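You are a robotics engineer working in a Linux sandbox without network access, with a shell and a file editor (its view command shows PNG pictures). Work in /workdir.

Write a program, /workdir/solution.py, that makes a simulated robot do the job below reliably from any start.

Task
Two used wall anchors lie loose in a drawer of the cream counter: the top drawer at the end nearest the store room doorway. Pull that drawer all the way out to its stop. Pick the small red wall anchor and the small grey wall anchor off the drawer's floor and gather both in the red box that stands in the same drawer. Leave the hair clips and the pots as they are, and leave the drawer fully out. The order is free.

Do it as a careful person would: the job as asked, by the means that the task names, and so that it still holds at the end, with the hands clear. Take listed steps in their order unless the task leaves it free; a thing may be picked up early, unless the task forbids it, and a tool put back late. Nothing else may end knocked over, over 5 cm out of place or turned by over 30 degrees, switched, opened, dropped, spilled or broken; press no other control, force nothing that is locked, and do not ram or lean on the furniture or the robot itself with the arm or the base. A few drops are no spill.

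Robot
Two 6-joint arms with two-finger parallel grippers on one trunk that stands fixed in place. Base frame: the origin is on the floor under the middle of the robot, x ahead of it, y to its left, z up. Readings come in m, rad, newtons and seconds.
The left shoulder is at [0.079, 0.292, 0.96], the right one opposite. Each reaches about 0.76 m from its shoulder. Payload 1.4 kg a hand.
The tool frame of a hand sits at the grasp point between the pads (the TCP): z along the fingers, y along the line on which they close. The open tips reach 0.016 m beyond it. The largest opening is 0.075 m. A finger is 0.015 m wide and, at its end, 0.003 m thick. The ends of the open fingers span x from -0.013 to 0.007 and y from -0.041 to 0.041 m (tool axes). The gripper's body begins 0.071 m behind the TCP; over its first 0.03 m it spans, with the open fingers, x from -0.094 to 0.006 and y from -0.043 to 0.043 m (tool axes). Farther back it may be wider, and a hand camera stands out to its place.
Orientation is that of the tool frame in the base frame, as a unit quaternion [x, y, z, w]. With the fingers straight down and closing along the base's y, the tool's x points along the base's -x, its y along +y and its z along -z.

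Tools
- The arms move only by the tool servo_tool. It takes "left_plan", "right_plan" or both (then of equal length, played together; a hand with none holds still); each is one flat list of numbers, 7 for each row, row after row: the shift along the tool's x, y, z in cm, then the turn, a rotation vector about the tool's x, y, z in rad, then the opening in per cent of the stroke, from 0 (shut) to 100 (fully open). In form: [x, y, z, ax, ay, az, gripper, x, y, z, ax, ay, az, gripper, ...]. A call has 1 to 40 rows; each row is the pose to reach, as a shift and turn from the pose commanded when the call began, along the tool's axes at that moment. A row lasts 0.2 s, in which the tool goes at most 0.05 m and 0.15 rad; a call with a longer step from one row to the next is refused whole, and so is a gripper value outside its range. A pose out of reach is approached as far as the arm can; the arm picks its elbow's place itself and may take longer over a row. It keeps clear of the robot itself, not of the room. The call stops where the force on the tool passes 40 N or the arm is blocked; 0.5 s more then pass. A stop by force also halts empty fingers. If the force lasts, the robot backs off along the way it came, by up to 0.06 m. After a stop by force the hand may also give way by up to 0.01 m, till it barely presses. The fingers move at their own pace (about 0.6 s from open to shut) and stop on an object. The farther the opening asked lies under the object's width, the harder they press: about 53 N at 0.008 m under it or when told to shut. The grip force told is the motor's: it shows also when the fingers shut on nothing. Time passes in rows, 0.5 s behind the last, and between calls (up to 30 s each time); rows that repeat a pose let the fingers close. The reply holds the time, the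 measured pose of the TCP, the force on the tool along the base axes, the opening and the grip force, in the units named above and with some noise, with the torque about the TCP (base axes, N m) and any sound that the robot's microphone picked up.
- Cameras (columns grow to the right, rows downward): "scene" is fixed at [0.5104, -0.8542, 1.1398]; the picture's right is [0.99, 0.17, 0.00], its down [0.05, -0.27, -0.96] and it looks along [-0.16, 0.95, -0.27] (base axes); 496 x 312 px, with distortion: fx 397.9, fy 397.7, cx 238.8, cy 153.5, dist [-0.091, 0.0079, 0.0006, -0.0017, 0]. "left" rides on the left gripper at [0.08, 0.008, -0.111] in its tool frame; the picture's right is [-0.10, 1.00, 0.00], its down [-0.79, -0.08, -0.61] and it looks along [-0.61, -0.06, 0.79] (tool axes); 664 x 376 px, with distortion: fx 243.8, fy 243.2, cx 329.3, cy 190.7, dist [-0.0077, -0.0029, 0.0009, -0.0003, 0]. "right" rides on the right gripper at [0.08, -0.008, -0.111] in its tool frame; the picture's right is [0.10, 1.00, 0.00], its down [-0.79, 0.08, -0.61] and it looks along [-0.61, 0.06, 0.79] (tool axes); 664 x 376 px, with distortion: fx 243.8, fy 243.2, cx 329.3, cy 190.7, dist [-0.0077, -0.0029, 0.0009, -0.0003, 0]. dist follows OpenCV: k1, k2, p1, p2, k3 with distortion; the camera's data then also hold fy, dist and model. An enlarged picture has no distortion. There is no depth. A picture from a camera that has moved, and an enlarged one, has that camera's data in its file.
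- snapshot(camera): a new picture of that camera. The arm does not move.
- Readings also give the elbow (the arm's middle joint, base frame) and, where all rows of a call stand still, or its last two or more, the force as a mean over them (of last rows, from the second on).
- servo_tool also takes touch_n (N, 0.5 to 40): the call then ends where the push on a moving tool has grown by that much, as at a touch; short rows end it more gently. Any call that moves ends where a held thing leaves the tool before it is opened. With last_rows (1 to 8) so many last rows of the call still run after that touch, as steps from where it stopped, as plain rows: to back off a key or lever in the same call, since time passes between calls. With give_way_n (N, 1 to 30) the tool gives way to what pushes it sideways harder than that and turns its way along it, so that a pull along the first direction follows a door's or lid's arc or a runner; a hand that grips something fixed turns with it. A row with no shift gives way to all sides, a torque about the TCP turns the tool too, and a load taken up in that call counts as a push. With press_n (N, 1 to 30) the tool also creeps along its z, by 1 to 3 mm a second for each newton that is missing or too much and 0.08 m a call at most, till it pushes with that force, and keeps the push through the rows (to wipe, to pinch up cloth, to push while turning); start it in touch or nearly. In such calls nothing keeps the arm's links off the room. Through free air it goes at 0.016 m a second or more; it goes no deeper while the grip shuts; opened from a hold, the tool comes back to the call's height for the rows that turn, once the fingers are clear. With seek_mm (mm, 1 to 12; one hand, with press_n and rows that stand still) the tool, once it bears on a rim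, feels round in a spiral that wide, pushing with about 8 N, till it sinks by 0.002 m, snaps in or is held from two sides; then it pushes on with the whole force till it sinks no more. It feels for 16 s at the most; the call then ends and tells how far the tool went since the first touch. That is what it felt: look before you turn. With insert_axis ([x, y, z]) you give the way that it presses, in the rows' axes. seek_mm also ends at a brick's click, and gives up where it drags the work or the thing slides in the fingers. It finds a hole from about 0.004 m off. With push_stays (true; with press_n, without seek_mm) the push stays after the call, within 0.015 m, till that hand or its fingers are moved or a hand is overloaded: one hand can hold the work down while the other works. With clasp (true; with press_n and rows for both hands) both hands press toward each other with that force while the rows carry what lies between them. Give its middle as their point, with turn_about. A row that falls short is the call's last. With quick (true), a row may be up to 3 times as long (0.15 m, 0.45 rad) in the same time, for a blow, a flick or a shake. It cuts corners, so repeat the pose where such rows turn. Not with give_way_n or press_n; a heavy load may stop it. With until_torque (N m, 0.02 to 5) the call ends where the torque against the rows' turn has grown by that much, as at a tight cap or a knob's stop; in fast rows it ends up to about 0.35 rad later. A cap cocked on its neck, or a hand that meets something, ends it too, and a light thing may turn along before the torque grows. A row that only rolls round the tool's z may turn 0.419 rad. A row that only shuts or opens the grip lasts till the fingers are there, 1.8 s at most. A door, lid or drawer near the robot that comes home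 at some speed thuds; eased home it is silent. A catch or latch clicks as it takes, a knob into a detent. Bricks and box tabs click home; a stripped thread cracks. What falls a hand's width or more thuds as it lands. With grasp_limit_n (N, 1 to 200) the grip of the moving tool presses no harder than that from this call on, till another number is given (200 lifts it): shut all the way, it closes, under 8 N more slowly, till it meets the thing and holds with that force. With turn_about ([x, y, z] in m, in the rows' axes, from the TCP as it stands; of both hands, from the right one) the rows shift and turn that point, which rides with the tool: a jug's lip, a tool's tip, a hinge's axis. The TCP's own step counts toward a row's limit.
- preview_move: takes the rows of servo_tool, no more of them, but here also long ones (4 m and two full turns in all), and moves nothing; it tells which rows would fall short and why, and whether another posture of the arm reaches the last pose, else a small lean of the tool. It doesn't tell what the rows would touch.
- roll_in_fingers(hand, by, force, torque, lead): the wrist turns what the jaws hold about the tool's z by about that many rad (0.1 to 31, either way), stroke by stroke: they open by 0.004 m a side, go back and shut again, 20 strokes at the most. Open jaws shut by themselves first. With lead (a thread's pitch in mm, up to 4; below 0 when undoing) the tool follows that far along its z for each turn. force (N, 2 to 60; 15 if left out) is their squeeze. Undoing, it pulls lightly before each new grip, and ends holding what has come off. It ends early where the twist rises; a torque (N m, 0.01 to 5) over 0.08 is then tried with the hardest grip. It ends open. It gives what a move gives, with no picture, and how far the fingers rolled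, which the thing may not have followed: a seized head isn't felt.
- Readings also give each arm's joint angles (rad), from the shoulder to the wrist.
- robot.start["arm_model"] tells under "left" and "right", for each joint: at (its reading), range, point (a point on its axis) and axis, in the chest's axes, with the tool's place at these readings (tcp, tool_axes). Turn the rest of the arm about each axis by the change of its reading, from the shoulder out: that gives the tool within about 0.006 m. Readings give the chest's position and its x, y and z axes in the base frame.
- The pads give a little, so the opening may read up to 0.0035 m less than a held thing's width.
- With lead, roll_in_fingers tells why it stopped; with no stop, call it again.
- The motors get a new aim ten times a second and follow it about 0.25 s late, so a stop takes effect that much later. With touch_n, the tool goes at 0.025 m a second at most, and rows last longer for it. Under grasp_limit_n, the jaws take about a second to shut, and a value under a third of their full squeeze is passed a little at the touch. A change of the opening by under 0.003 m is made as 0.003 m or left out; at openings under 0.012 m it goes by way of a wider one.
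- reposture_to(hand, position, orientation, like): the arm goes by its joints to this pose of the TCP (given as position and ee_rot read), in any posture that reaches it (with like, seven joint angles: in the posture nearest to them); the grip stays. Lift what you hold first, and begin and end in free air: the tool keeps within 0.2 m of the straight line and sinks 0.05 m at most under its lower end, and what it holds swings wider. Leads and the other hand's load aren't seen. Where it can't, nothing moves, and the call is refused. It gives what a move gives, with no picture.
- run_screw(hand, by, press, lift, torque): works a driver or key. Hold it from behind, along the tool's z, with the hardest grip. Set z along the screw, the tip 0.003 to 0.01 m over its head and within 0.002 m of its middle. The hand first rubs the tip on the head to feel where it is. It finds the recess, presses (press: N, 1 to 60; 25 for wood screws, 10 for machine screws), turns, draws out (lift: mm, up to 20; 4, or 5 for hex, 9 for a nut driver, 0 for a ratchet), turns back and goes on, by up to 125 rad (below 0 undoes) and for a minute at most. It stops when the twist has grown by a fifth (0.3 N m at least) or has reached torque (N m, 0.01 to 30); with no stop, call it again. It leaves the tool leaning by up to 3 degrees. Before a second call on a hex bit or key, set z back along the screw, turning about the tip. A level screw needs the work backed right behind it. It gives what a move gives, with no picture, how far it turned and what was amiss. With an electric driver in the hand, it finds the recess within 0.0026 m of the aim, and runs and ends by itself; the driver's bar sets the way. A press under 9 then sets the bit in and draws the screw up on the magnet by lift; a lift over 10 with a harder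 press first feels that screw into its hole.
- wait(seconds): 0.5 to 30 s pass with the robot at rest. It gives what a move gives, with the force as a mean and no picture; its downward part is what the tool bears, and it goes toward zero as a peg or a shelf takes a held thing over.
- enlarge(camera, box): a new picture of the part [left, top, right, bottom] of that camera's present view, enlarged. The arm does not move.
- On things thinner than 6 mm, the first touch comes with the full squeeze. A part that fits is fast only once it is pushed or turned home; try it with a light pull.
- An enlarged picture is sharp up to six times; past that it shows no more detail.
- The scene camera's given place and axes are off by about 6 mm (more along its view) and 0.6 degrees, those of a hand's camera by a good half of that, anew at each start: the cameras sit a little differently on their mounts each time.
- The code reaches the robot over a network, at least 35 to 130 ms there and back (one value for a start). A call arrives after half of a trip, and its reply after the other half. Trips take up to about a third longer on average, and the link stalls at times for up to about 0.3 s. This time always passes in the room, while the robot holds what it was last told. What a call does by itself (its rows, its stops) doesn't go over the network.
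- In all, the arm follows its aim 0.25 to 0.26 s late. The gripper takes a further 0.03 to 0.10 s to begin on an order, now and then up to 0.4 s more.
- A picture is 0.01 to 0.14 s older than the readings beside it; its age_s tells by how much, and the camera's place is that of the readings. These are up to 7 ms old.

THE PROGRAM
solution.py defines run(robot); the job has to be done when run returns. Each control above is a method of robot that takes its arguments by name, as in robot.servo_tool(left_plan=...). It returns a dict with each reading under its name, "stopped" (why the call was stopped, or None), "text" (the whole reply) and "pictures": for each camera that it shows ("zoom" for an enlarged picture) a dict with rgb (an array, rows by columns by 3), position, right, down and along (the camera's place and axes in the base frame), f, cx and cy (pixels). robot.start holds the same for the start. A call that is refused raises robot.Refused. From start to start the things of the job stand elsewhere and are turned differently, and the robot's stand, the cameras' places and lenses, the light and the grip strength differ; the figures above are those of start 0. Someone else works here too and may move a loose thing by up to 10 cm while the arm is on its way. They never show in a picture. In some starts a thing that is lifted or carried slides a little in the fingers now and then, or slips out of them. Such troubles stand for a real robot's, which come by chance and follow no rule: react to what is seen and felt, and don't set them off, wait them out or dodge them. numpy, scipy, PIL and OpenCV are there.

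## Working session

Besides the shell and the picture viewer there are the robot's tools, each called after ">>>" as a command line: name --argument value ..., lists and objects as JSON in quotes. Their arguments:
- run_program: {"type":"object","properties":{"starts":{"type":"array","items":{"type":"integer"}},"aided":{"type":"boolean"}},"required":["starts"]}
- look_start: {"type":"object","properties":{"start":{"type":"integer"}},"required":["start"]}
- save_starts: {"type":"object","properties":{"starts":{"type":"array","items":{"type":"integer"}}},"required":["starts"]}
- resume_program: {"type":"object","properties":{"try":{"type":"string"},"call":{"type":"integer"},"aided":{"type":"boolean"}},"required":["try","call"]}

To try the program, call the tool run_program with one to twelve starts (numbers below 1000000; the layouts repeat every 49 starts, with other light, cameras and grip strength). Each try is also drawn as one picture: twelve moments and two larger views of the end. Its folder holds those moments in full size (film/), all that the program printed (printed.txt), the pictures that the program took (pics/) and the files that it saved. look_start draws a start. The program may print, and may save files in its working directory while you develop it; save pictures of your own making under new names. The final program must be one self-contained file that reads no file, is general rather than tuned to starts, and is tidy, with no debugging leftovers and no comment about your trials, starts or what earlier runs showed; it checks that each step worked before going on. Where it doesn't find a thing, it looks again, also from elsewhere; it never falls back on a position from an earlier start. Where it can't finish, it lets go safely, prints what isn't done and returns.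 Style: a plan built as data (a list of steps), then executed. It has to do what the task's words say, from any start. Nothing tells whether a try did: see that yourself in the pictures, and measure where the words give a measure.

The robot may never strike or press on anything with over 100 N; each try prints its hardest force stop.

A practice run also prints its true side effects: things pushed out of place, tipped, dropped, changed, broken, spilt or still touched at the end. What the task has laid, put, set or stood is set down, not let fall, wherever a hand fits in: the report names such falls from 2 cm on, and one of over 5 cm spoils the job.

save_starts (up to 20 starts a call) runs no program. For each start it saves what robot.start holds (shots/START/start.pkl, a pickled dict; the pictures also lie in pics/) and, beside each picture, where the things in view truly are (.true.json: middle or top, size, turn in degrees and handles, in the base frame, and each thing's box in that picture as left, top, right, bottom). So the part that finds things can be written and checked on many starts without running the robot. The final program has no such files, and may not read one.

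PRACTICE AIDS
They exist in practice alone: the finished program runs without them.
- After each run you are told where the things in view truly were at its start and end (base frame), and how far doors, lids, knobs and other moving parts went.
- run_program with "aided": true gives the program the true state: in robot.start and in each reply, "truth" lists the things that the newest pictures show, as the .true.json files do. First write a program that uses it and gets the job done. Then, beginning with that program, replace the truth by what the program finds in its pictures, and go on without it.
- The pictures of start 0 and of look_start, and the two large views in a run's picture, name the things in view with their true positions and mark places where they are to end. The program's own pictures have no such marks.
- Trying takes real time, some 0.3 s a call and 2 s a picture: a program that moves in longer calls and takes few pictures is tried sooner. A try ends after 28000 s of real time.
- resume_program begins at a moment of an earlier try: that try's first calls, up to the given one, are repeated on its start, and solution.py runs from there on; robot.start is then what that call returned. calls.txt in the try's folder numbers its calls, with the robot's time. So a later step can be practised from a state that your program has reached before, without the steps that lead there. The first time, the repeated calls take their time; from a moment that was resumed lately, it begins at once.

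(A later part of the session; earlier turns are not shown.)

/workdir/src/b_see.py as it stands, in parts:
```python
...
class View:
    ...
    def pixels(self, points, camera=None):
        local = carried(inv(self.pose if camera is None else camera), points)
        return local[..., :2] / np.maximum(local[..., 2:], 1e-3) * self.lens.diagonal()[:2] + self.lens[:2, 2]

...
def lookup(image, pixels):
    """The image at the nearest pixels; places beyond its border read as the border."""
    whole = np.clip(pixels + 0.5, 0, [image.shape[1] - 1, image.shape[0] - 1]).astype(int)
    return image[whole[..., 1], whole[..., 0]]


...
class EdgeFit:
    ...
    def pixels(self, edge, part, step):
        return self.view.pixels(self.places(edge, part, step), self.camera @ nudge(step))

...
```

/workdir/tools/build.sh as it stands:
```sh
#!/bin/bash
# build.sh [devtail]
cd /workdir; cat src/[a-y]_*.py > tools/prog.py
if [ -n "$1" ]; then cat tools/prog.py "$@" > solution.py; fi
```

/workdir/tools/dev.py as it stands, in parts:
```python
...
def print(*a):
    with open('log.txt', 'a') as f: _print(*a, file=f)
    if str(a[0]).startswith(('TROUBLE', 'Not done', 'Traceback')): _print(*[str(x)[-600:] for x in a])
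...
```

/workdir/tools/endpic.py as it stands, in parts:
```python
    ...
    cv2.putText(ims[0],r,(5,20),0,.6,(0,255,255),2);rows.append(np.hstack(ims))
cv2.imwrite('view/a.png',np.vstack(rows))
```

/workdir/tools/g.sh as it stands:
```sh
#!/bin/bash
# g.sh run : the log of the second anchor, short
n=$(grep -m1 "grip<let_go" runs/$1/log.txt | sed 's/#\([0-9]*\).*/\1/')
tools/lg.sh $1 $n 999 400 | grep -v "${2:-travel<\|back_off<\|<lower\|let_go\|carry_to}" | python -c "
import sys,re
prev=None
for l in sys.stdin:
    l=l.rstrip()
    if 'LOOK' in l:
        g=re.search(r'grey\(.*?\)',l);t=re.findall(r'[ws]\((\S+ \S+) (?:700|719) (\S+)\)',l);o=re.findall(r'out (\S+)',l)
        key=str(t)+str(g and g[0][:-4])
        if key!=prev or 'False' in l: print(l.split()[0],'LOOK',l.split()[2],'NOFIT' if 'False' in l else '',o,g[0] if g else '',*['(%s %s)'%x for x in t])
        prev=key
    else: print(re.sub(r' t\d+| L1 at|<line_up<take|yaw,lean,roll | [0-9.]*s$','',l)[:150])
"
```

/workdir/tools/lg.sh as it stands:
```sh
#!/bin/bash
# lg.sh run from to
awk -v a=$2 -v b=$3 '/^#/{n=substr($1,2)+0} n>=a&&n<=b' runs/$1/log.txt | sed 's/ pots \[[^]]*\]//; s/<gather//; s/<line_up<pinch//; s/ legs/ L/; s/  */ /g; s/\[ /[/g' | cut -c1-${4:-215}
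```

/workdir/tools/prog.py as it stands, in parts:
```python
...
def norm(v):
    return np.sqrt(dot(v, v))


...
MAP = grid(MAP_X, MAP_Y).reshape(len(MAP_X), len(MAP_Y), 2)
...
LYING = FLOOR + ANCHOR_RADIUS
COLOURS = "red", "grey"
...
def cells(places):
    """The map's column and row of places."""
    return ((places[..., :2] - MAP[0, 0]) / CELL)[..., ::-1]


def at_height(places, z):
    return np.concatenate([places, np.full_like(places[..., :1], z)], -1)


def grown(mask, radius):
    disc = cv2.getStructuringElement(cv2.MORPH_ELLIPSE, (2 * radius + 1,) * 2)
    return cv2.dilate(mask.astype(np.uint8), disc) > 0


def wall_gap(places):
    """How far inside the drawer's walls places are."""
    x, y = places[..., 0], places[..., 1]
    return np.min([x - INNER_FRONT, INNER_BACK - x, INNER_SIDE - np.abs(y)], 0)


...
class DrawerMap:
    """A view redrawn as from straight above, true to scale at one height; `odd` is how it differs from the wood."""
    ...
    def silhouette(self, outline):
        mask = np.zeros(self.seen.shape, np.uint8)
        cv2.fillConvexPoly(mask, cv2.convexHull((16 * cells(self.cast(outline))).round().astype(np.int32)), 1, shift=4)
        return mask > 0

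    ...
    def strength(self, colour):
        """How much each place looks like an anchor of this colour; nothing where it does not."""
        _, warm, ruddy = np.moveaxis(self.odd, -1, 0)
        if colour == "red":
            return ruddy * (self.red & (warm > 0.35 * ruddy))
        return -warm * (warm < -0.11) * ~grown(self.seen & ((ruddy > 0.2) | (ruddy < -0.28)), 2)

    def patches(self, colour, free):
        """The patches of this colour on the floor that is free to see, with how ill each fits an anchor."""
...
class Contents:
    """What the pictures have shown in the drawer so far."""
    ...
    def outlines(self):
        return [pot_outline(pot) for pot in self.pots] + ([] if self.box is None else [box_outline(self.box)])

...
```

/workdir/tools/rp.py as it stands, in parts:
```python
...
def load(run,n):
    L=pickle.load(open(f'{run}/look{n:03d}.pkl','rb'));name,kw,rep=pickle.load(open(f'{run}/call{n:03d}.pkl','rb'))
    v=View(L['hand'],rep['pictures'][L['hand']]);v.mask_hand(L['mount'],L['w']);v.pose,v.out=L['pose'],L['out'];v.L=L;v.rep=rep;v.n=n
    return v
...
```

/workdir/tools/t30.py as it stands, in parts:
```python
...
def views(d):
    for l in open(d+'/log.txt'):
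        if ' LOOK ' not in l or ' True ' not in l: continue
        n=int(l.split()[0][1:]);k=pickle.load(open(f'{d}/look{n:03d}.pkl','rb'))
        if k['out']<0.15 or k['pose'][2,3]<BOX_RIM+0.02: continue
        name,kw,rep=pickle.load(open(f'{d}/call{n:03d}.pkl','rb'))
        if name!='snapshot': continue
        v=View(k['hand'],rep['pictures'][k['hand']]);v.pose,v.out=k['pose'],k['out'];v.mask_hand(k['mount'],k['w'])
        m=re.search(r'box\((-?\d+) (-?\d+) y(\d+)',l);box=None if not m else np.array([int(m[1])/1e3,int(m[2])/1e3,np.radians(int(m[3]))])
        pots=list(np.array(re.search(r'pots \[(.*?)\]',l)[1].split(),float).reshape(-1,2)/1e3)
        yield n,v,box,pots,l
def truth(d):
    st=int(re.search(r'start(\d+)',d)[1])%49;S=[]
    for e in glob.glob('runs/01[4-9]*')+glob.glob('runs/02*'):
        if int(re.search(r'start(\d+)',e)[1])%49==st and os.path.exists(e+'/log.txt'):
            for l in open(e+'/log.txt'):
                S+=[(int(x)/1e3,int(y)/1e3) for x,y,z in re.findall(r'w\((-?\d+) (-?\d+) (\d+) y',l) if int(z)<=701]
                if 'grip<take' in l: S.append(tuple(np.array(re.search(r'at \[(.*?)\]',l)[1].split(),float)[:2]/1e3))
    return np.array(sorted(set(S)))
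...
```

```bash
cd /workdir; export OMP_NUM_THREADS=1; tools/build.sh; cat > tools/t40.py <<'EOF'
# t40.py RUN first x y [n]: the place (mm) in the looks from `first` on
import sys;sys.path.insert(0,'tools')
from t30 import *
np.set_printoptions(precision=2,suppress=True,linewidth=200)
d='runs/'+sys.argv[1];first=int(sys.argv[2]);P=np.array([float(sys.argv[3]),float(sys.argv[4])])/1e3;N=int(sys.argv[5]) if len(sys.argv)>5 else 10
col=sys.argv[6] if len(sys.argv)>6 else 'grey'
tiles=[]
for n,v,box,pots,l in views(d):
    if n<first: continue
    c=Contents();c.box,c.pots=box,pots
    f=DrawerMap(v,LYING);f.debug=[]
    tall=grown(~grown(~f.red,11),12)
    for o in c.outlines(): tall|=grown(f.silhouette(o),2)
    free=f.seen&~tall
    f.patches(col,free)
    print(n,'eye',f.eye*1000,'free',lookup(free,cells(P)),'seen',lookup(f.seen,cells(P)))
    for g in f.debug:
        if norm(g[1]-P)<0.03: print('   ',g[1]*1000,'L%.1f W%.1f mis%.2f'%(g[2]*1e3,g[3]*1e3,g[4]),'tone',g[5],'slant',g[6],'taper %.2f fill %.2f'%(g[7],g[8]),*g[9:])
    rgb=pickle.load(open(f'{d}/call{n:03d}.pkl','rb'))[2]['pictures'][v.hand]['rgb']
    px=v.pixels(at_height(MAP-[v.out,0],LYING))
    m=cv2.remap(rgb,px[...,0].astype(np.float32),px[...,1].astype(np.float32),cv2.INTER_LINEAR)
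    o=m.copy();o[~free]//=3;o[(f.strength(col)>0)&free]=(0,255,0)
    cx,cy=cells(P).round().astype(int)
    crop=lambda a:cv2.resize(np.pad(a,((60,60),(60,60),(0,0)))[cy:cy+120,cx:cx+120][::-1,::-1],None,fx=2,fy=2)
    t=np.vstack([crop(m),crop(o)]).copy();cv2.putText(t,str(n),(4,16),0,0.55,(255,255,0),2);tiles.append(t)
    if len(tiles)>=N:break
while len(tiles)%5: tiles.append(0*tiles[0])
cv2.imwrite('view/a.png',np.vstack([np.hstack(tiles[i:i+5]) for i in range(0,len(tiles),5)])[...,::-1])
EOF
python tools/t40.py 023_start160 76 319 -157 10
```

```text
78 eye [ 213.69 -299.34  986.13] free True seen True
    [ 320.01 -155.15] L39.3 W7.1 mis3.33 tone [-0.13 -0.23 -0.06] slant [0.55 0.29] taper 0.07 fill 0.92 [0. 1.] [0. 1.] [1. 1.]
81 eye [  97.6   161.77 1033.26] free True seen True
    [ 319.07 -157.15] L35.8 W10.7 mis3.33 tone [-0.05 -0.21 -0.05] slant [0.21 1.15] taper 0.06 fill 0.90 [0. 1.] [0. 1.] [1. 1.]
83 eye [ 146.35  -14.63 1026.87] free False seen False
86 eye [  81.48 -174.74 1015.55] free True seen True
    [ 326.65 -152.83] L25.0 W7.5 mis3.33 tone [-0.22 -0.23 -0.05] slant [0.75 0.23] taper 0.04 fill 0.90 [0. 1.] [0. 1.] [1. 1.]
88 eye [ 123.45 -187.16 1033.52] free True seen True
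    [ 323.32 -154.07] L31.0 W6.9 mis3.33 tone [-0.23 -0.27 -0.06] slant [0.59 0.15] taper 0.12 fill 0.89 [0. 1.] [0. 1.] [1. 1.]
90 eye [ 160.31 -152.67 1034.47] free True seen True
    [ 320.39 -155.6 ] L36.7 W7.5 mis3.33 tone [-0.15 -0.24 -0.06] slant [0.43 0.21] taper 0.06 fill 0.92 [0. 1.] [0. 1.] [1. 1.]
93 eye [  97.71  159.67 1032.74] free True seen True
    [ 318.82 -157.28] L35.5 W11.1 mis3.33 tone [-0.06 -0.21 -0.05] slant [0.2  1.15] taper 0.07 fill 0.90 [0. 1.] [0. 1.] [1. 1.]
95 eye [ 145.77  -15.31 1026.01] free False seen False
98 eye [ 209.53 -107.36 1034.67] free True seen True
    [ 317.83 -156.86] L39.3 W7.8 mis2.78 tone [-0.16 -0.24 -0.06] slant [0.23 0.27] taper 0.01 fill 0.92 [0.17 1.  ] [0.42 1.  ] [1. 1.]
100 eye [  81.08 -170.87 1010.54] free True seen True
    [ 327.1  -152.72] L24.9 W7.4 mis3.33 tone [-0.15 -0.24 -0.06] slant [0.75 0.27] taper 0.05 fill 0.90 [0. 1.] [0. 1.] [1. 1.]
```

View /workdir/view/a.png

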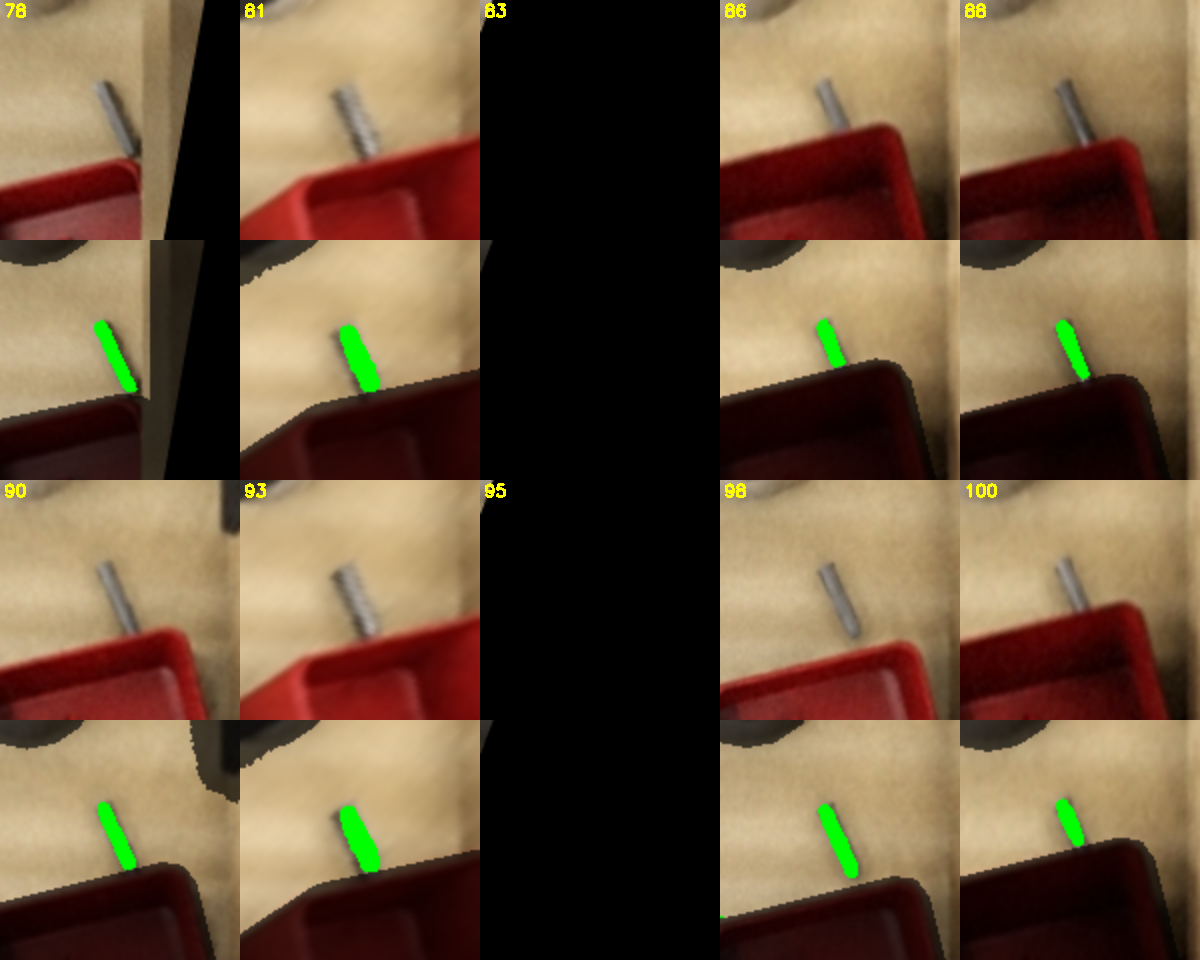

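```bash
cd /workdir; export OMP_NUM_THREADS=1; tools/g.sh 023_start50 | head -50; python tools/t40.py 023_start50 88 275 -145 15
```

```text
#57 LOOK l  ['387.5', '389.9'] grey(283 -197 y174 n6) (212 -100 y0) (272 -197 y175)
 GRASP left [180. 20. -30.] off [0. 7.] open 0 cost 3.03 [-1.3 20. 0. ] z 712.8
#59 LOOK l  ['387.2', '389.9'] grey(276 -197 y175 n7) (212 -100 y0) (272 -197 y175)
 GRASP left [180. 20. -30.] off [-8. 9.] open 0 cost 3.26 [-1.8 19.9 0. ] z 712.8
#61 LOOK l  ['387.3', '389.9'] grey(272 -198 y175 n8) (212 -100 y0) (272 -197 y175)
#62 l settle<close_in [274.2 -185.5 768.7] lag [-0.9 1.6 -2.2] 0.5d F [4.1 -2.1 -0.4] w 0.0
#63 l settle<close_in [279.2 -202.4 734.4] lag [2.7 -0.8 6.6] 0.9d F [-7. 5.2 2.3] w 0.0
#64 l settle<close_in [274.9 -200.9 725.8] lag [0.7 0.1 3.6] 0.4d F [2.6 -1.4 0.4] w 0.0
#67 LOOK l NOFIT ['387.3', '389.9'] grey(272 -198 y175 n8) (212 -100 y0) (272 -197 y175)
#69 LOOK l  ['387.2', '389.9'] grey(274 -196 y176 n9) (212 -100 y0) (272 -197 y175)
 GRASP left [180. 20. -24.] off [-8. 5.] open 0 cost 3.66 [3.6 49.9 0. ] z 713.3
#71 LOOK l  ['387.1', '389.9'] grey(276 -196 y176 n10) (212 -100 y0) (272 -197 y175)
#73 LOOK l  ['387.0', '389.9'] grey(274 -196 y176 n11) (212 -100 y0) (272 -197 y175)
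#74 l settle<close_in [275.5 -181.1 761.2] lag [-3.8 2.3 -10.1] 1.3d F [6.5 -4.7 -0.4] w 0.0
#75 l settle<close_in [284.2 -187.6 786. ] lag [1.6 -2.1 6.1] 1.0d F [4.2 -2.9 0. ] w 0.0
#76 l settle<close_in [275. -180.8 757.7] lag [-3.4 1.1 -9.7] 1.2d F [6.3 -3.8 -0.8] w 0.0
#77 l settle<close_in [281.3 -198.8 735. ] lag [3.1 -0.9 6.7] 1.0d F [-6.6 5.2 1.3] w 0.0
#78 l settle<close_in [275.4 -196.6 720.5] lag [-0.2 0.5 -2.1] 0.2d F [-2.9 2.3 0. ] w 0.0
#79 l settle<close_in [280.2 -199.6 735. ] lag [2.1 -1.4 5.8] 0.8d F [-6.8 4.7 1.7] w 0.0
#80 LOOK l  ['386.9', '389.9'] grey(277 -197 y175 n12) (212 -100 y0) (272 -196 y176)
#81 l glide<sweep_clear<take [282.1 -200.4 736.3] lag [3.4 -0.7 6.7] 0.8d F [-6. 4.4 1.3] w 0.0
#82 l touch_down<sweep_clear<take [282.9 -203.1 712.5] lag [5.4 -2.6 13.9] 1.3d F [-4.7 3.3 4.2] w 0.0
#83 l glide<sweep_clear<take [282.9 -165.6 712.5] lag [3.7 -19.9 13.9] 4.1d F [5.5 -5.1 0.9] w 0.0
#84 l glide<sweep_clear<take [284.7 -149.1 712.5] lag [3.7 -20.7 13.9] 4.1d F [4.8 -4.3 0.5] w 0.0
#88 LOOK r  ['387.2', '389.9']  (212 -100 y0) (275 -145 y178)
#95 LOOK l  ['388.6', '389.9'] grey(279 -145 y179 n1) (212 -100 y0) (275 -145 y178)
#99 LOOK l  ['388.6', '389.9']  (212 -100 y0) (275 -145 y178)
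#108 LOOK r  ['389.1', '389.9'] grey(279 -145 y180 n1) (212 -100 y0) (275 -145 y178)
#113 LOOK l  ['389.2', '389.9']  (212 -100 y0) (275 -145 y178)
TROUBLE put the grey anchor in the box - the anchor is not in sight
TROUBLE put the grey anchor in the box - the anchor is not in sight
TROUBLE put the grey anchor in the box - the anchor is not in sight
#151 LOOK l  ['390.1', '389.9'] grey(279 -145 y180 n1) (212 -100 y0) (275 -145 y178)
#157 LOOK l  ['390.0', '389.9']  (212 -100 y0) (275 -145 y178)
TROUBLE put the grey anchor in the box - the anchor is not in sight
#178 LOOK r  ['389.9', '389.9'] grey(280 -145 y0 n1) (212 -100 y0) (275 -145 y178)
#183 LOOK l  ['389.8', '389.9']  (212 -100 y0) (275 -145 y178)
TROUBLE put the grey anchor in the box - the anchor is not in sight
#198 LOOK r  ['390.0', '389.9'] grey(281 -145 y179 n1) (212 -100 y0) (275 -145 y178)
#203 LOOK l  ['389.8', '389.9']  (212 -100 y0) (275 -145 y178)
TROUBLE put the grey anchor in the box - the anchor is not in sight
TROUBLE put the grey anchor in the box - the anchor is not in sight
TROUBLE put the grey anchor in the box - the anchor is not in sight
TROUBLE put the grey anchor in the box - the anchor is not in sight
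TROUBLE put the grey anchor in the box - the anchor is not in sight
Not done: put the grey anchor in the box (the anchor is not in sight)
88 eye [ 212.7  -309.61  986.71] free True seen True
    [ 277.5 -143.9] L32.0 W5.3 mis3.33 tone [-0.23 -0.16 -0.04] slant [0.22 0.58] taper 0.04 fill 0.91 [0. 1.] [0.83 1.  ] [1. 1.]
91 eye [  98.08  160.49 1029.93] free False seen True
93 eye [ 113.59  -58.07 1030.4 ] free False seen True
95 eye [ 141.86 -196.82 1032.37] free True seen True
    [ 278.93 -144.84] L33.2 W5.8 mis0.86 tone [-0.23 -0.18 -0.04] slant [0.41 0.16] taper 0.12 fill 0.89 [0.92 1.  ] [0.75 1.  ] [1. 1.]
97 eye [232.99  91.21 981.  ] free True seen True
    [ 282.   -146.26] L25.0 W8.5 mis3.33 tone [-0.16 -0.18 -0.04] slant [0.17 0.85] taper 0.06 fill 0.90 [0. 1.] [0. 1.] [1. 1.]
99 eye [  87.74   62.93 1025.08] free False seen True
101 eye [  52.83  185.62 1027.33] free False seen False
103 eye [  94.5   -27.1  1029.24] free False seen True
105 eye [ 113.23 -116.07 1031.27] free True seen True
108 eye [ 149.2  -225.13 1014.43] free True seen True
    [ 279.   -144.56] L33.0 W5.6 mis0.88 tone [-0.19 -0.18 -0.05] slant [0.41 0.26] taper 0.16 fill 0.87 [0.75 1.  ] [0.67 1.  ] [1. 1.]
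110 eye [ 215.84 -278.69 1016.22] free True seen True
    [ 278.34 -144.36] L30.3 W5.0 mis3.33 tone [-0.23 -0.16 -0.04] slant [0.19 0.43] taper 0.03 fill 0.89 [0. 1.] [0.75 1.  ] [1. 1.]
113 eye [  95.96  160.39 1029.28] free False seen True
115 eye [  92.83   30.47 1028.87] free False seen True
117 eye [ 112.6   -56.81 1029.4 ] free False seen True
119 eye [ 141.23 -194.65 1031.21] free True seen True
    [ 277.01 -144.54] L37.0 W5.5 mis2.78 tone [-0.23 -0.18 -0.04] slant [0.41 0.16] taper 0.10 fill 0.89 [0.17 1.  ] [0. 1.] [1. 1.]
```

View /workdir/view/a.png

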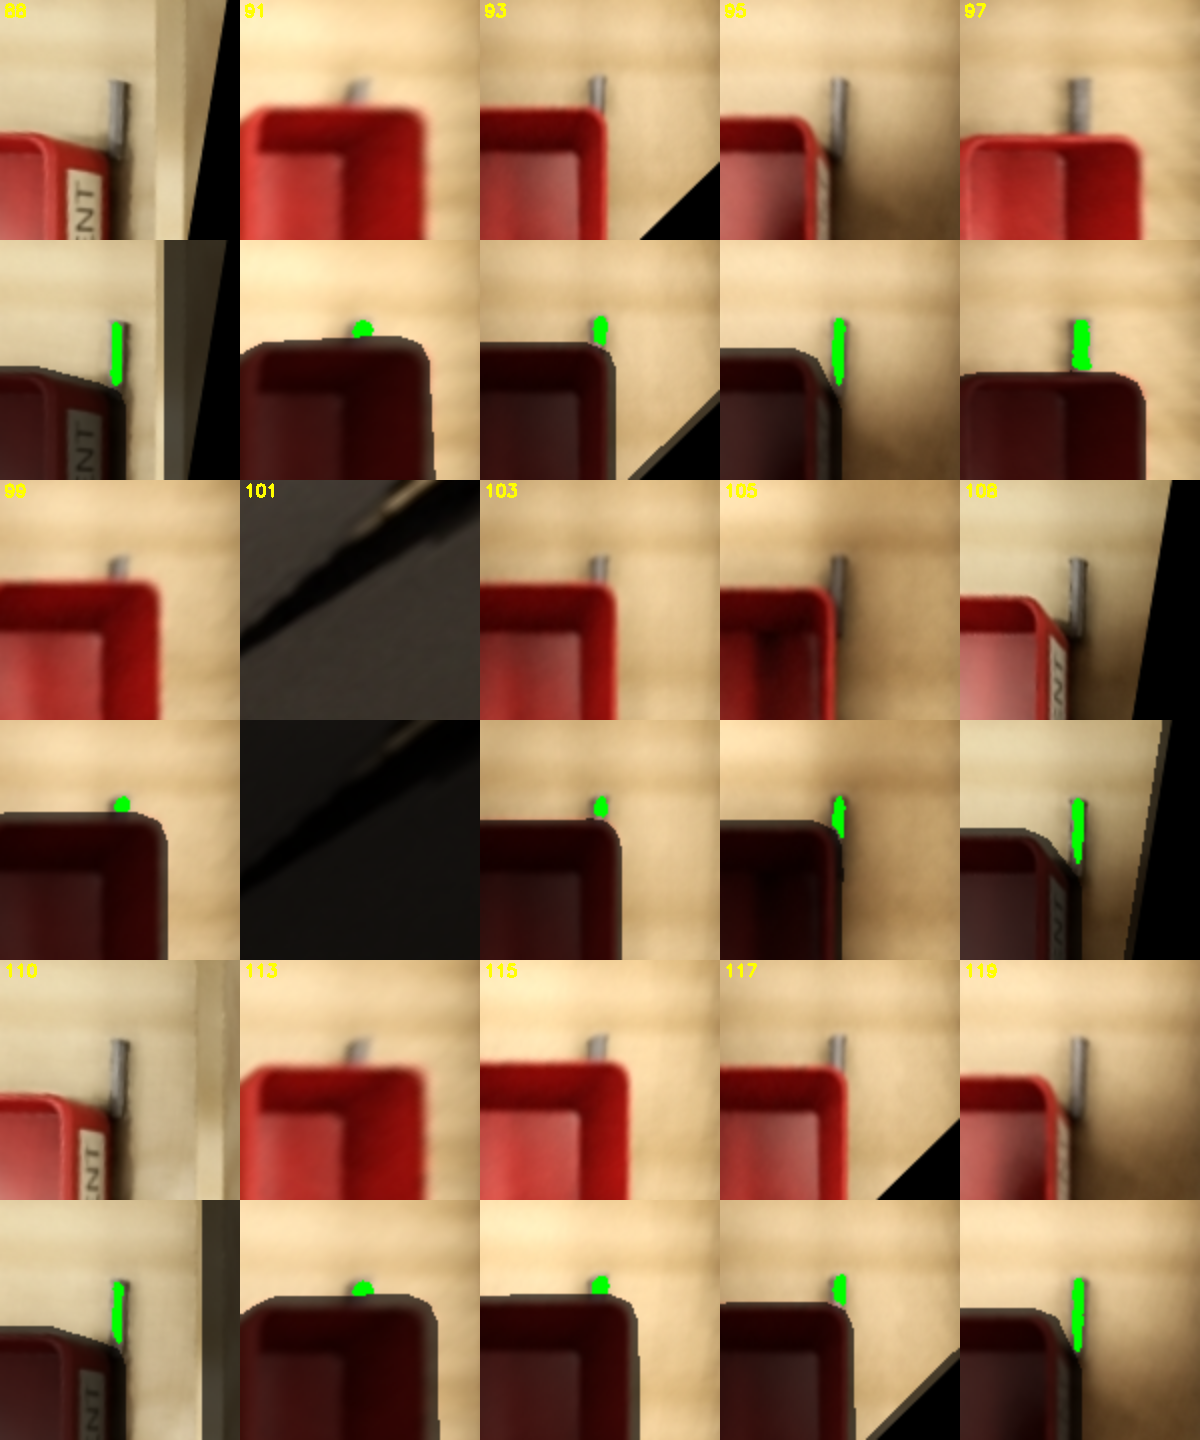

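```bash
cd /workdir; cat src/a_model.py
```

```text
"""Pull the top drawer of the cream counter out to its stop and gather its two wall anchors in its red box.

The arms' readings are off by several degrees, so each hand picture is fitted to the counter's edges; the fits
tell where the counter stands, how far the drawer is out and how each arm differs from its readings.
Unless said otherwise, poses are in the counter's frame: origin on the ground under the shut drawer's handle,
x into the counter, y to the left, z up.
"""
from collections import namedtuple
from contextlib import suppress
from itertools import product

import cv2
import numpy as np
from scipy.ndimage import gaussian_filter1d, map_coordinates
from scipy.optimize import least_squares
from scipy.spatial.transform import Rotation


class Trouble(Exception):
    """A step did not work."""


# ---------------------------------------------------------------------------------------------------- poses

UP = np.array([0.0, 0.0, 1.0])
inv = np.linalg.inv


def dot(a, b):
    return np.einsum("...i,...i", a, b)


def norm(v):
    return np.sqrt(dot(v, v))


def unit(v):
    return v / norm(v)[..., None]


def grid(*axes):
    """Every combination of the given values, one a row."""
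    return np.stack(np.meshgrid(*axes, indexing="ij"), -1).reshape(-1, len(axes))


def frame(position, axes):
    out = np.zeros(np.broadcast_shapes(np.shape(position)[:-1], np.shape(axes)[:-2]) + (4, 4))
    out[..., :3, :3], out[..., :3, 3], out[..., 3, 3] = axes, position, 1
    return out


def pose(position=(0, 0, 0), turn=(0, 0, 0)):
    return frame(position, Rotation.from_rotvec(np.array(turn, float)).as_matrix())


def nudge(step):
    """The pose of a shift and a rotation vector, six numbers."""
    return pose(step[..., :3], step[..., 3:6])


def between(a, b):
    """Shift and rotation vector from pose a to pose b, in the axes of a."""
    step = inv(a) @ b
    return np.concatenate([step[..., :3, 3], Rotation.from_matrix(step[..., :3, :3]).as_rotvec()], -1)


def carried(poses, points):
    return points @ np.swapaxes(poses[..., :3, :3], -1, -2) + poses[..., None, :3, 3]


def shifted(poses, by):
    return frame(poses[..., :3, 3] + by, poses[..., :3, :3])


def line(a, b, count=10):
    """Poses on the straight way from a to b."""
    return a @ nudge(np.linspace(0, 1, count)[:, None] * between(a, b))


def hand_axes(angles):
    """Fingers down, then (degrees) turned about the vertical, leant toward their backs and toward the tool's y."""
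    return Rotation.from_euler("ZYX", np.multiply(angles, [1, -1, 1]), degrees=True).as_matrix() * [-1, 1, -1]


def heading(angle):
    return np.stack([np.cos(angle), np.sin(angle), np.zeros_like(angle)], -1)


# ------------------------------------------------------------------------------------------------- the robot

SIDE = {"left": 1, "right": -1}
STROKE = 0.075
SHOULDER_OUT, UPPER_ARM, FOREARM, WRIST, ELBOW_BEND = 0.02, 0.264, 0.2522, 0.0739, 0.2403
TOOL_LENGTH, TOOL_OFFSET = 0.1666, 0.0435
JOINT_LOW = np.array([-2.58, -1.535, 0.4, -1.535, 0.035, -2.059])
JOINT_HIGH = np.array([3.0, 2.059, 3.054, 1.535, 3.106, 2.059])
BEAM = np.array([[-0.1, -0.46, 0.82], [0.16, 0.46, 0.875]])
TIP = 0.016
FINGER_Z = [-0.067, -0.055, -0.04, -0.02, -0.01, 0.0, 0.008, TIP]
FINGER_BACK = [-0.094, -0.094, -0.062, -0.04, -0.03, -0.02, -0.012, -0.004]
FINGER_THICK = [0.027, 0.024, 0.018, 0.01, 0.0065, 0.0046, 0.0033, 0.003]
FINGER_FRONT = 0.007


def arm_base(hand):
    return np.array([0.06, 0.3 * SIDE[hand], 0.96])


def arm_chain(hand, q):
    """For joint angles q: the tool's pose, the elbow, the first wrist joint, the second one and its axis."""
    q1, q2, q3, q4, q5, q6 = (q[..., k, None] for k in range(6))
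    side = SIDE[hand]
    out = heading(-side * q1[..., 0])
    across = np.cross(UP, out)

    def link(pitch):
        return out * np.sin(pitch) + UP * np.cos(pitch)

    elbow = arm_base(hand) + SHOULDER_OUT * out + UPPER_ARM * link(q2)
    knuckle = elbow + FOREARM * link(q2 + q3 - ELBOW_BEND)
    along = link(q2 + q3 + q4)
    wrist, axis = knuckle + WRIST * along, np.cross(across, along)
    z = along * np.sin(q5) - side * across * np.cos(q5)
    x = axis * np.cos(q6) - side * np.cross(z, axis) * np.sin(q6)
    tool = frame(wrist + TOOL_LENGTH * z + TOOL_OFFSET * x, np.stack([x, np.cross(z, x), z], -1))
    return tool, elbow, knuckle, wrist, axis


def arm_joints(hand, tool):
    """Joint angles for tool poses; beyond the arm's reach the elbow comes out stretched, which is out of range."""
    side, x, z = SIDE[hand], tool[..., :3, 0], tool[..., :3, 2]
    wrist = tool[..., :3, 3] - TOOL_LENGTH * z - TOOL_OFFSET * x - arm_base(hand)
    swing = np.arctan2(wrist[..., 1], wrist[..., 0])
    out = heading(swing)
    across = np.cross(UP, out)
    pitch = np.arctan2(dot(z, out), z[..., 2]) % (2 * np.pi)
    along = out * np.sin(pitch)[..., None] + UP * np.cos(pitch)[..., None]
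    knuckle, axis = wrist - WRIST * along, np.cross(across, along)
    far, high = dot(knuckle, out) - SHOULDER_OUT, knuckle[..., 2]
    bend = np.arccos(np.clip((far**2 + high**2 - UPPER_ARM**2 - FOREARM**2) / (2 * UPPER_ARM * FOREARM), -1, 1))
    q2 = np.arctan2(far, high) - np.arctan2(FOREARM * np.sin(bend), UPPER_ARM + FOREARM * np.cos(bend))
    q3 = bend + ELBOW_BEND
    q5 = np.arccos(np.clip(-side * dot(z, across), -1, 1))
    q6 = -side * np.arctan2(dot(np.cross(axis, x), z), dot(axis, x))
    return np.stack([-side * swing, q2, q3, pitch - q2 - q3, q5, q6], -1)


def joint_room(q):
    """How far the joint nearest to an end of its range is from it."""
    return np.minimum(q - JOINT_LOW, JOINT_HIGH - q).min(-1)


def finger_points(opening, side):
    """Points on the edges of one finger, in the tool's frame."""
    z = np.r_[np.arange(TIP, -0.04, -0.005), -0.047, -0.055, -0.067]
    back, outer = np.interp(z, FINGER_Z, FINGER_BACK), opening / 2 + np.interp(z, FINGER_Z, FINGER_THICK)
    front, inner = np.full_like(z, FINGER_FRONT), np.full_like(z, opening / 2)
    edges = (front, inner), (front, outer), ((front + back) / 2, outer), (back, outer), (back, inner)
    return np.concatenate([np.c_[x, side * y, z] for x, y in edges])


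def finger_tips(opening):
    half = opening / 2 + FINGER_THICK[-1]
    return grid([FINGER_BACK[-1], FINGER_FRONT], [-half, half], [TIP])


def body_points(opening):
    half = max(0.043, opening / 2 + 0.025)
    return grid(np.linspace(-0.094, 0.006, 7), np.linspace(-half, half, 6), [-0.067, -0.09])


def arm_balls(hand, q, opening):
    """Centres and radii of balls that stand for the hand and forearm, at each row of joint angles."""
    tool, elbow, knuckle, wrist, axis = arm_chain(hand, q)
    rigid = [(np.r_[finger_points(opening, 1), finger_points(opening, -1)], 0.0), (body_points(opening), 0.002),
             (grid([-TOOL_OFFSET], [0], np.linspace(-0.11, -0.19, 5)), 0.031), ([[-0.08, 0, -0.105]], 0.017),
             (grid(np.linspace(0, 0.07, 6), [0.008 * SIDE[hand]], [-0.126]), 0.008),
             ([[0.086, 0.008 * SIDE[hand], -0.125]], 0.02)]
    parts = [(carried(tool, np.array(points)), radius) for points, radius in rigid]
    along = unit(wrist - knuckle)
    rim = [wrist - 0.082 * axis + 0.025 * (np.cos(a) * along + np.sin(a) * np.cross(axis, along))
           for a in np.arange(8) * np.pi / 4]
    parts += [(np.stack(rim, -2), 0.014), ((wrist - 0.05 * axis)[..., None, :], 0.038),
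              (np.linspace(knuckle, elbow, 6, axis=-2), 0.042)]
    return np.concatenate([p for p, _ in parts], -2), np.concatenate([np.full(p.shape[-2], r) for p, r in parts])


# ---------------------------------------------------------------------------------------------- the furniture

FACE, HALF_FRONT, NEXT_DOOR = 0.0334, 0.2494, 0.751
GAPS_Z, PLINTH_Z = (0.665, 0.477, 0.2896), 0.1
HANDLE_Z, HANDLE_PITCH, HANDLE_HALF, HANDLE_RADIUS = 0.771, 0.1895, 0.0646, 0.0057
TOP_FRONT, TOP_END, TOP_UNDER, TOP_Z, RAIL_UNDER = 0.0166, -0.259, 0.8526, 0.8784, 0.8336
PANEL_BACK, PANEL_LOW, PANEL_TOP = 0.0516, 0.67, 0.847
INNER_FRONT, INNER_BACK, INNER_SIDE, OUTER_SIDE, WALL_TOP, FLOOR = 0.0611, 0.511, 0.2125, 0.2227, 0.7954, 0.696
TRAVEL = 0.39


def furniture(out):
    """Solid blocks (low corner, high corner) of the counter with its drawer `out` metres out."""
    drawer = np.array([[[FACE, -HALF_FRONT, PANEL_LOW], [PANEL_BACK, HALF_FRONT, PANEL_TOP]],
                       [[FACE, -OUTER_SIDE, PANEL_LOW], [INNER_FRONT, OUTER_SIDE, WALL_TOP]],
                       [[FACE, -OUTER_SIDE, PANEL_LOW], [INNER_BACK, -INNER_SIDE, WALL_TOP]],
                       [[FACE, INNER_SIDE, PANEL_LOW], [INNER_BACK, OUTER_SIDE, WALL_TOP]],
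                       [[FACE, -OUTER_SIDE, PANEL_LOW], [INNER_BACK, OUTER_SIDE, FLOOR]]]) - [out, 0, 0]
    return np.r_[[[[TOP_FRONT, TOP_END, TOP_UNDER], [0.65, 2, TOP_Z]],
                  [[PANEL_BACK, -HALF_FRONT, RAIL_UNDER], [0.11, HALF_FRONT, TOP_Z]]], drawer]


def surroundings(out):
    """Blocks to keep out of besides: the handle, the carcass, the doorway's wall and what stands on the worktop."""
    return np.array([[[-out - HANDLE_RADIUS, -HANDLE_HALF, HANDLE_Z - HANDLE_RADIUS],
                      [FACE - out, HANDLE_HALF, HANDLE_Z + HANDLE_RADIUS]],
                     [[FACE, OUTER_SIDE, 0], [1, 2, TOP_Z]], [[FACE, -1, 0], [1, -OUTER_SIDE, TOP_Z]],
                     [[FACE, -1, RAIL_UNDER], [1, 2, TOP_Z]], [[-0.02, -1, 0], [1, -0.29, 2]],
                     [[0.07, -1, TOP_Z], [1, 2, 0.96]], [[0.16, -1, TOP_Z], [1, 2, 1.15]]])


def block_distance(points, blocks):
    """Signed distance from points to the nearest of the blocks."""
    columns, nearest = points.reshape(-1, 3).T.astype(np.float32, order="C"), np.inf
    for low, high in blocks[..., None].astype(np.float32):
        over = np.maximum(low - columns, columns - high)
        nearest = np.minimum(nearest, np.sqrt((np.maximum(over, 0) ** 2).sum(0)) + np.minimum(over.max(0), 0))
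    return nearest.reshape(points.shape[:-1])


def hidden(eye, points, blocks):
    """Whether a block stands between the eye and each point."""
    ray = points - eye + 1e-9
    eyes, rays = (np.broadcast_to(v, ray.shape).reshape(-1, 3).T.astype(np.float32, order="C") for v in (eye, ray))
    covered = False
    for low, high in blocks[..., None].astype(np.float32):
        a, b = (low + 0.0015 - eyes) / rays, (high - 0.0015 - eyes) / rays
        enter, leave = np.minimum(a, b).max(0), np.maximum(a, b).min(0)
        covered |= (enter < leave) & (enter < 1) & (leave > 0)
    return covered.reshape(ray.shape[:-1])


def counter_edges(out, shut):
    """The counter's straight edges: how each looks, and its two ends."""
    edges = [("wood" if shut else "step", (TOP_FRONT, TOP_END, TOP_UNDER), (TOP_FRONT, OUTER_SIDE, TOP_UNDER)),
             ("wood", (TOP_FRONT, OUTER_SIDE, TOP_UNDER), (TOP_FRONT, 1.2, TOP_UNDER)),
             ("step", (TOP_FRONT, TOP_END, TOP_Z), (TOP_FRONT, 1.2, TOP_Z)),
             ("step", (TOP_FRONT, TOP_END, TOP_Z), (0.5, TOP_END, TOP_Z)),
             ("gap", (FACE, HALF_FRONT + 0.001, PLINTH_Z), (FACE, HALF_FRONT + 0.001, 0.82 if shut else 0.65)),
             ("gap", (FACE, NEXT_DOOR, PLINTH_Z), (FACE, NEXT_DOOR, 0.65))]
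    for z in HANDLE_Z - HANDLE_PITCH * np.arange(4 if shut else 1):
        edges.append(("bar", (-out, 0.012 - HANDLE_HALF, z), (-out, HANDLE_HALF - 0.012, z)))
        edges += [("bar", (0.012 - out, y, z), (FACE - 0.003 - out, y, z)) for y in (HANDLE_HALF, -HANDLE_HALF)]
    if shut:
        edges += [("gap", (FACE, -HALF_FRONT, z), (FACE, HALF_FRONT, z)) for z in GAPS_Z]
        edges += [("step", (FACE, -HALF_FRONT, PLINTH_Z), (FACE, 1.2, PLINTH_Z)),
                  ("step", (FACE, 0.001 - HALF_FRONT, PLINTH_Z), (FACE, 0.001 - HALF_FRONT, 0.82))]
    else:
        crosswise = [("step", FACE, HALF_FRONT, PANEL_TOP),
                     ("step", PANEL_BACK, HALF_FRONT, PANEL_TOP),
                     ("step", INNER_FRONT, INNER_SIDE, WALL_TOP),
                     ("soft", INNER_FRONT, INNER_SIDE, FLOOR),
                     ("step", INNER_BACK, INNER_SIDE, WALL_TOP + 0.0034),
                     ("soft", INNER_BACK, INNER_SIDE, FLOOR + 0.003)]
        edges += [(kind, (x - out, -half, z), (x - out, half, z)) for kind, x, half, z in crosswise]
        edges.append(("step", (PANEL_BACK, -INNER_SIDE, RAIL_UNDER), (PANEL_BACK, INNER_SIDE, RAIL_UNDER)))
        lengthwise = [("step", FACE, PANEL_BACK - out, HALF_FRONT, PANEL_TOP),
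                      ("step", INNER_FRONT, FACE, INNER_SIDE, WALL_TOP),
                      ("step", INNER_FRONT, FACE, OUTER_SIDE, WALL_TOP),
                      ("soft", INNER_FRONT, FACE, INNER_SIDE, FLOOR)]
        edges += [(kind, (near - out, side * y, z), (far, side * y, z))
                  for side in (1, -1) for kind, near, far, y, z in lengthwise]
    return [np.array(column) for column in zip(*edges)]
```

```bash
cd /workdir; export OMP_NUM_THREADS=1; cp -r src src_v6; cat tools/t31.py; cat > tools/t41.py <<'EOF'
# all patches (any misfit) of logged views
import sys;sys.path.insert(0,'tools')
from t30 import *
out=[];D=sorted(glob.glob('runs/01[4-9]*')+glob.glob('runs/02*'))[int(sys.argv[1])::2]
for d in D:
    T=truth(d);k=0
    for n,v,box,pots,l in views(d):
        k+=1
        if k>30: break
        c=Contents();c.box,c.pots=box,pots
        f=DrawerMap(v,LYING);f.debug=[]
        tall=grown(~grown(~f.red,11),12)
        for o in c.outlines(): tall|=grown(f.silhouette(o),2)
        free=f.seen&~tall
        for col in COLOURS: f.patches(col,free)
        for g in f.debug:
            if wall_gap(g[1])>-0.002 and g[1][0]<f.out+0.08: out.append((d[5:],n,norm(T-g[1]).min(),g))
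pickle.dump(out,open('view/allp%s.pkl'%sys.argv[1],'wb'))
EOF
(timeout 560 python tools/t41.py 0 & timeout 560 python tools/t41.py 1; wait); ls -la view/allp*
```

```text
import pickle,numpy as np
np.set_printoptions(precision=2,suppress=True,linewidth=200)
P=pickle.load(open('view/patches0.pkl','rb'))+pickle.load(open('view/patches1.pkl','rb'))
for col in 'red','grey':
    T=[g for _,_,t,g in P if t and g[0]==col and g[4]<1];print(col,len(T))
    q=[0,1,5,50,95,99,100]
    for nm,f in (('len',lambda g:g[2]*1e3),('wid',lambda g:g[3]*1e3),('light',lambda g:g[5][0]),('warm',lambda g:g[5][1]),('ruddy',lambda g:g[5][2]),('slant',lambda g:np.hypot(*g[6])),('slant0',lambda g:g[6][0])): print('  ',nm,np.percentile([f(g) for g in T],q))
    for d,n,t,g in P:
        if not t and g[0]==col and g[4]<1.1: print('  FALSE',d,n,(g[1]*1e3).round(),'L%.0f W%.0f mis%.2f'%(g[2]*1e3,g[3]*1e3,g[4]),g[5],'sl',g[6],'tap%.2f fill%.2f'%(g[7],g[8]),g[9],g[10],g[11])
-rw-r--r-- 1 agent agent 1546007 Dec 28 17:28 view/allp0.pkl
-rw-r--r-- 1 agent agent 1558436 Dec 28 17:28 view/allp1.pkl
```

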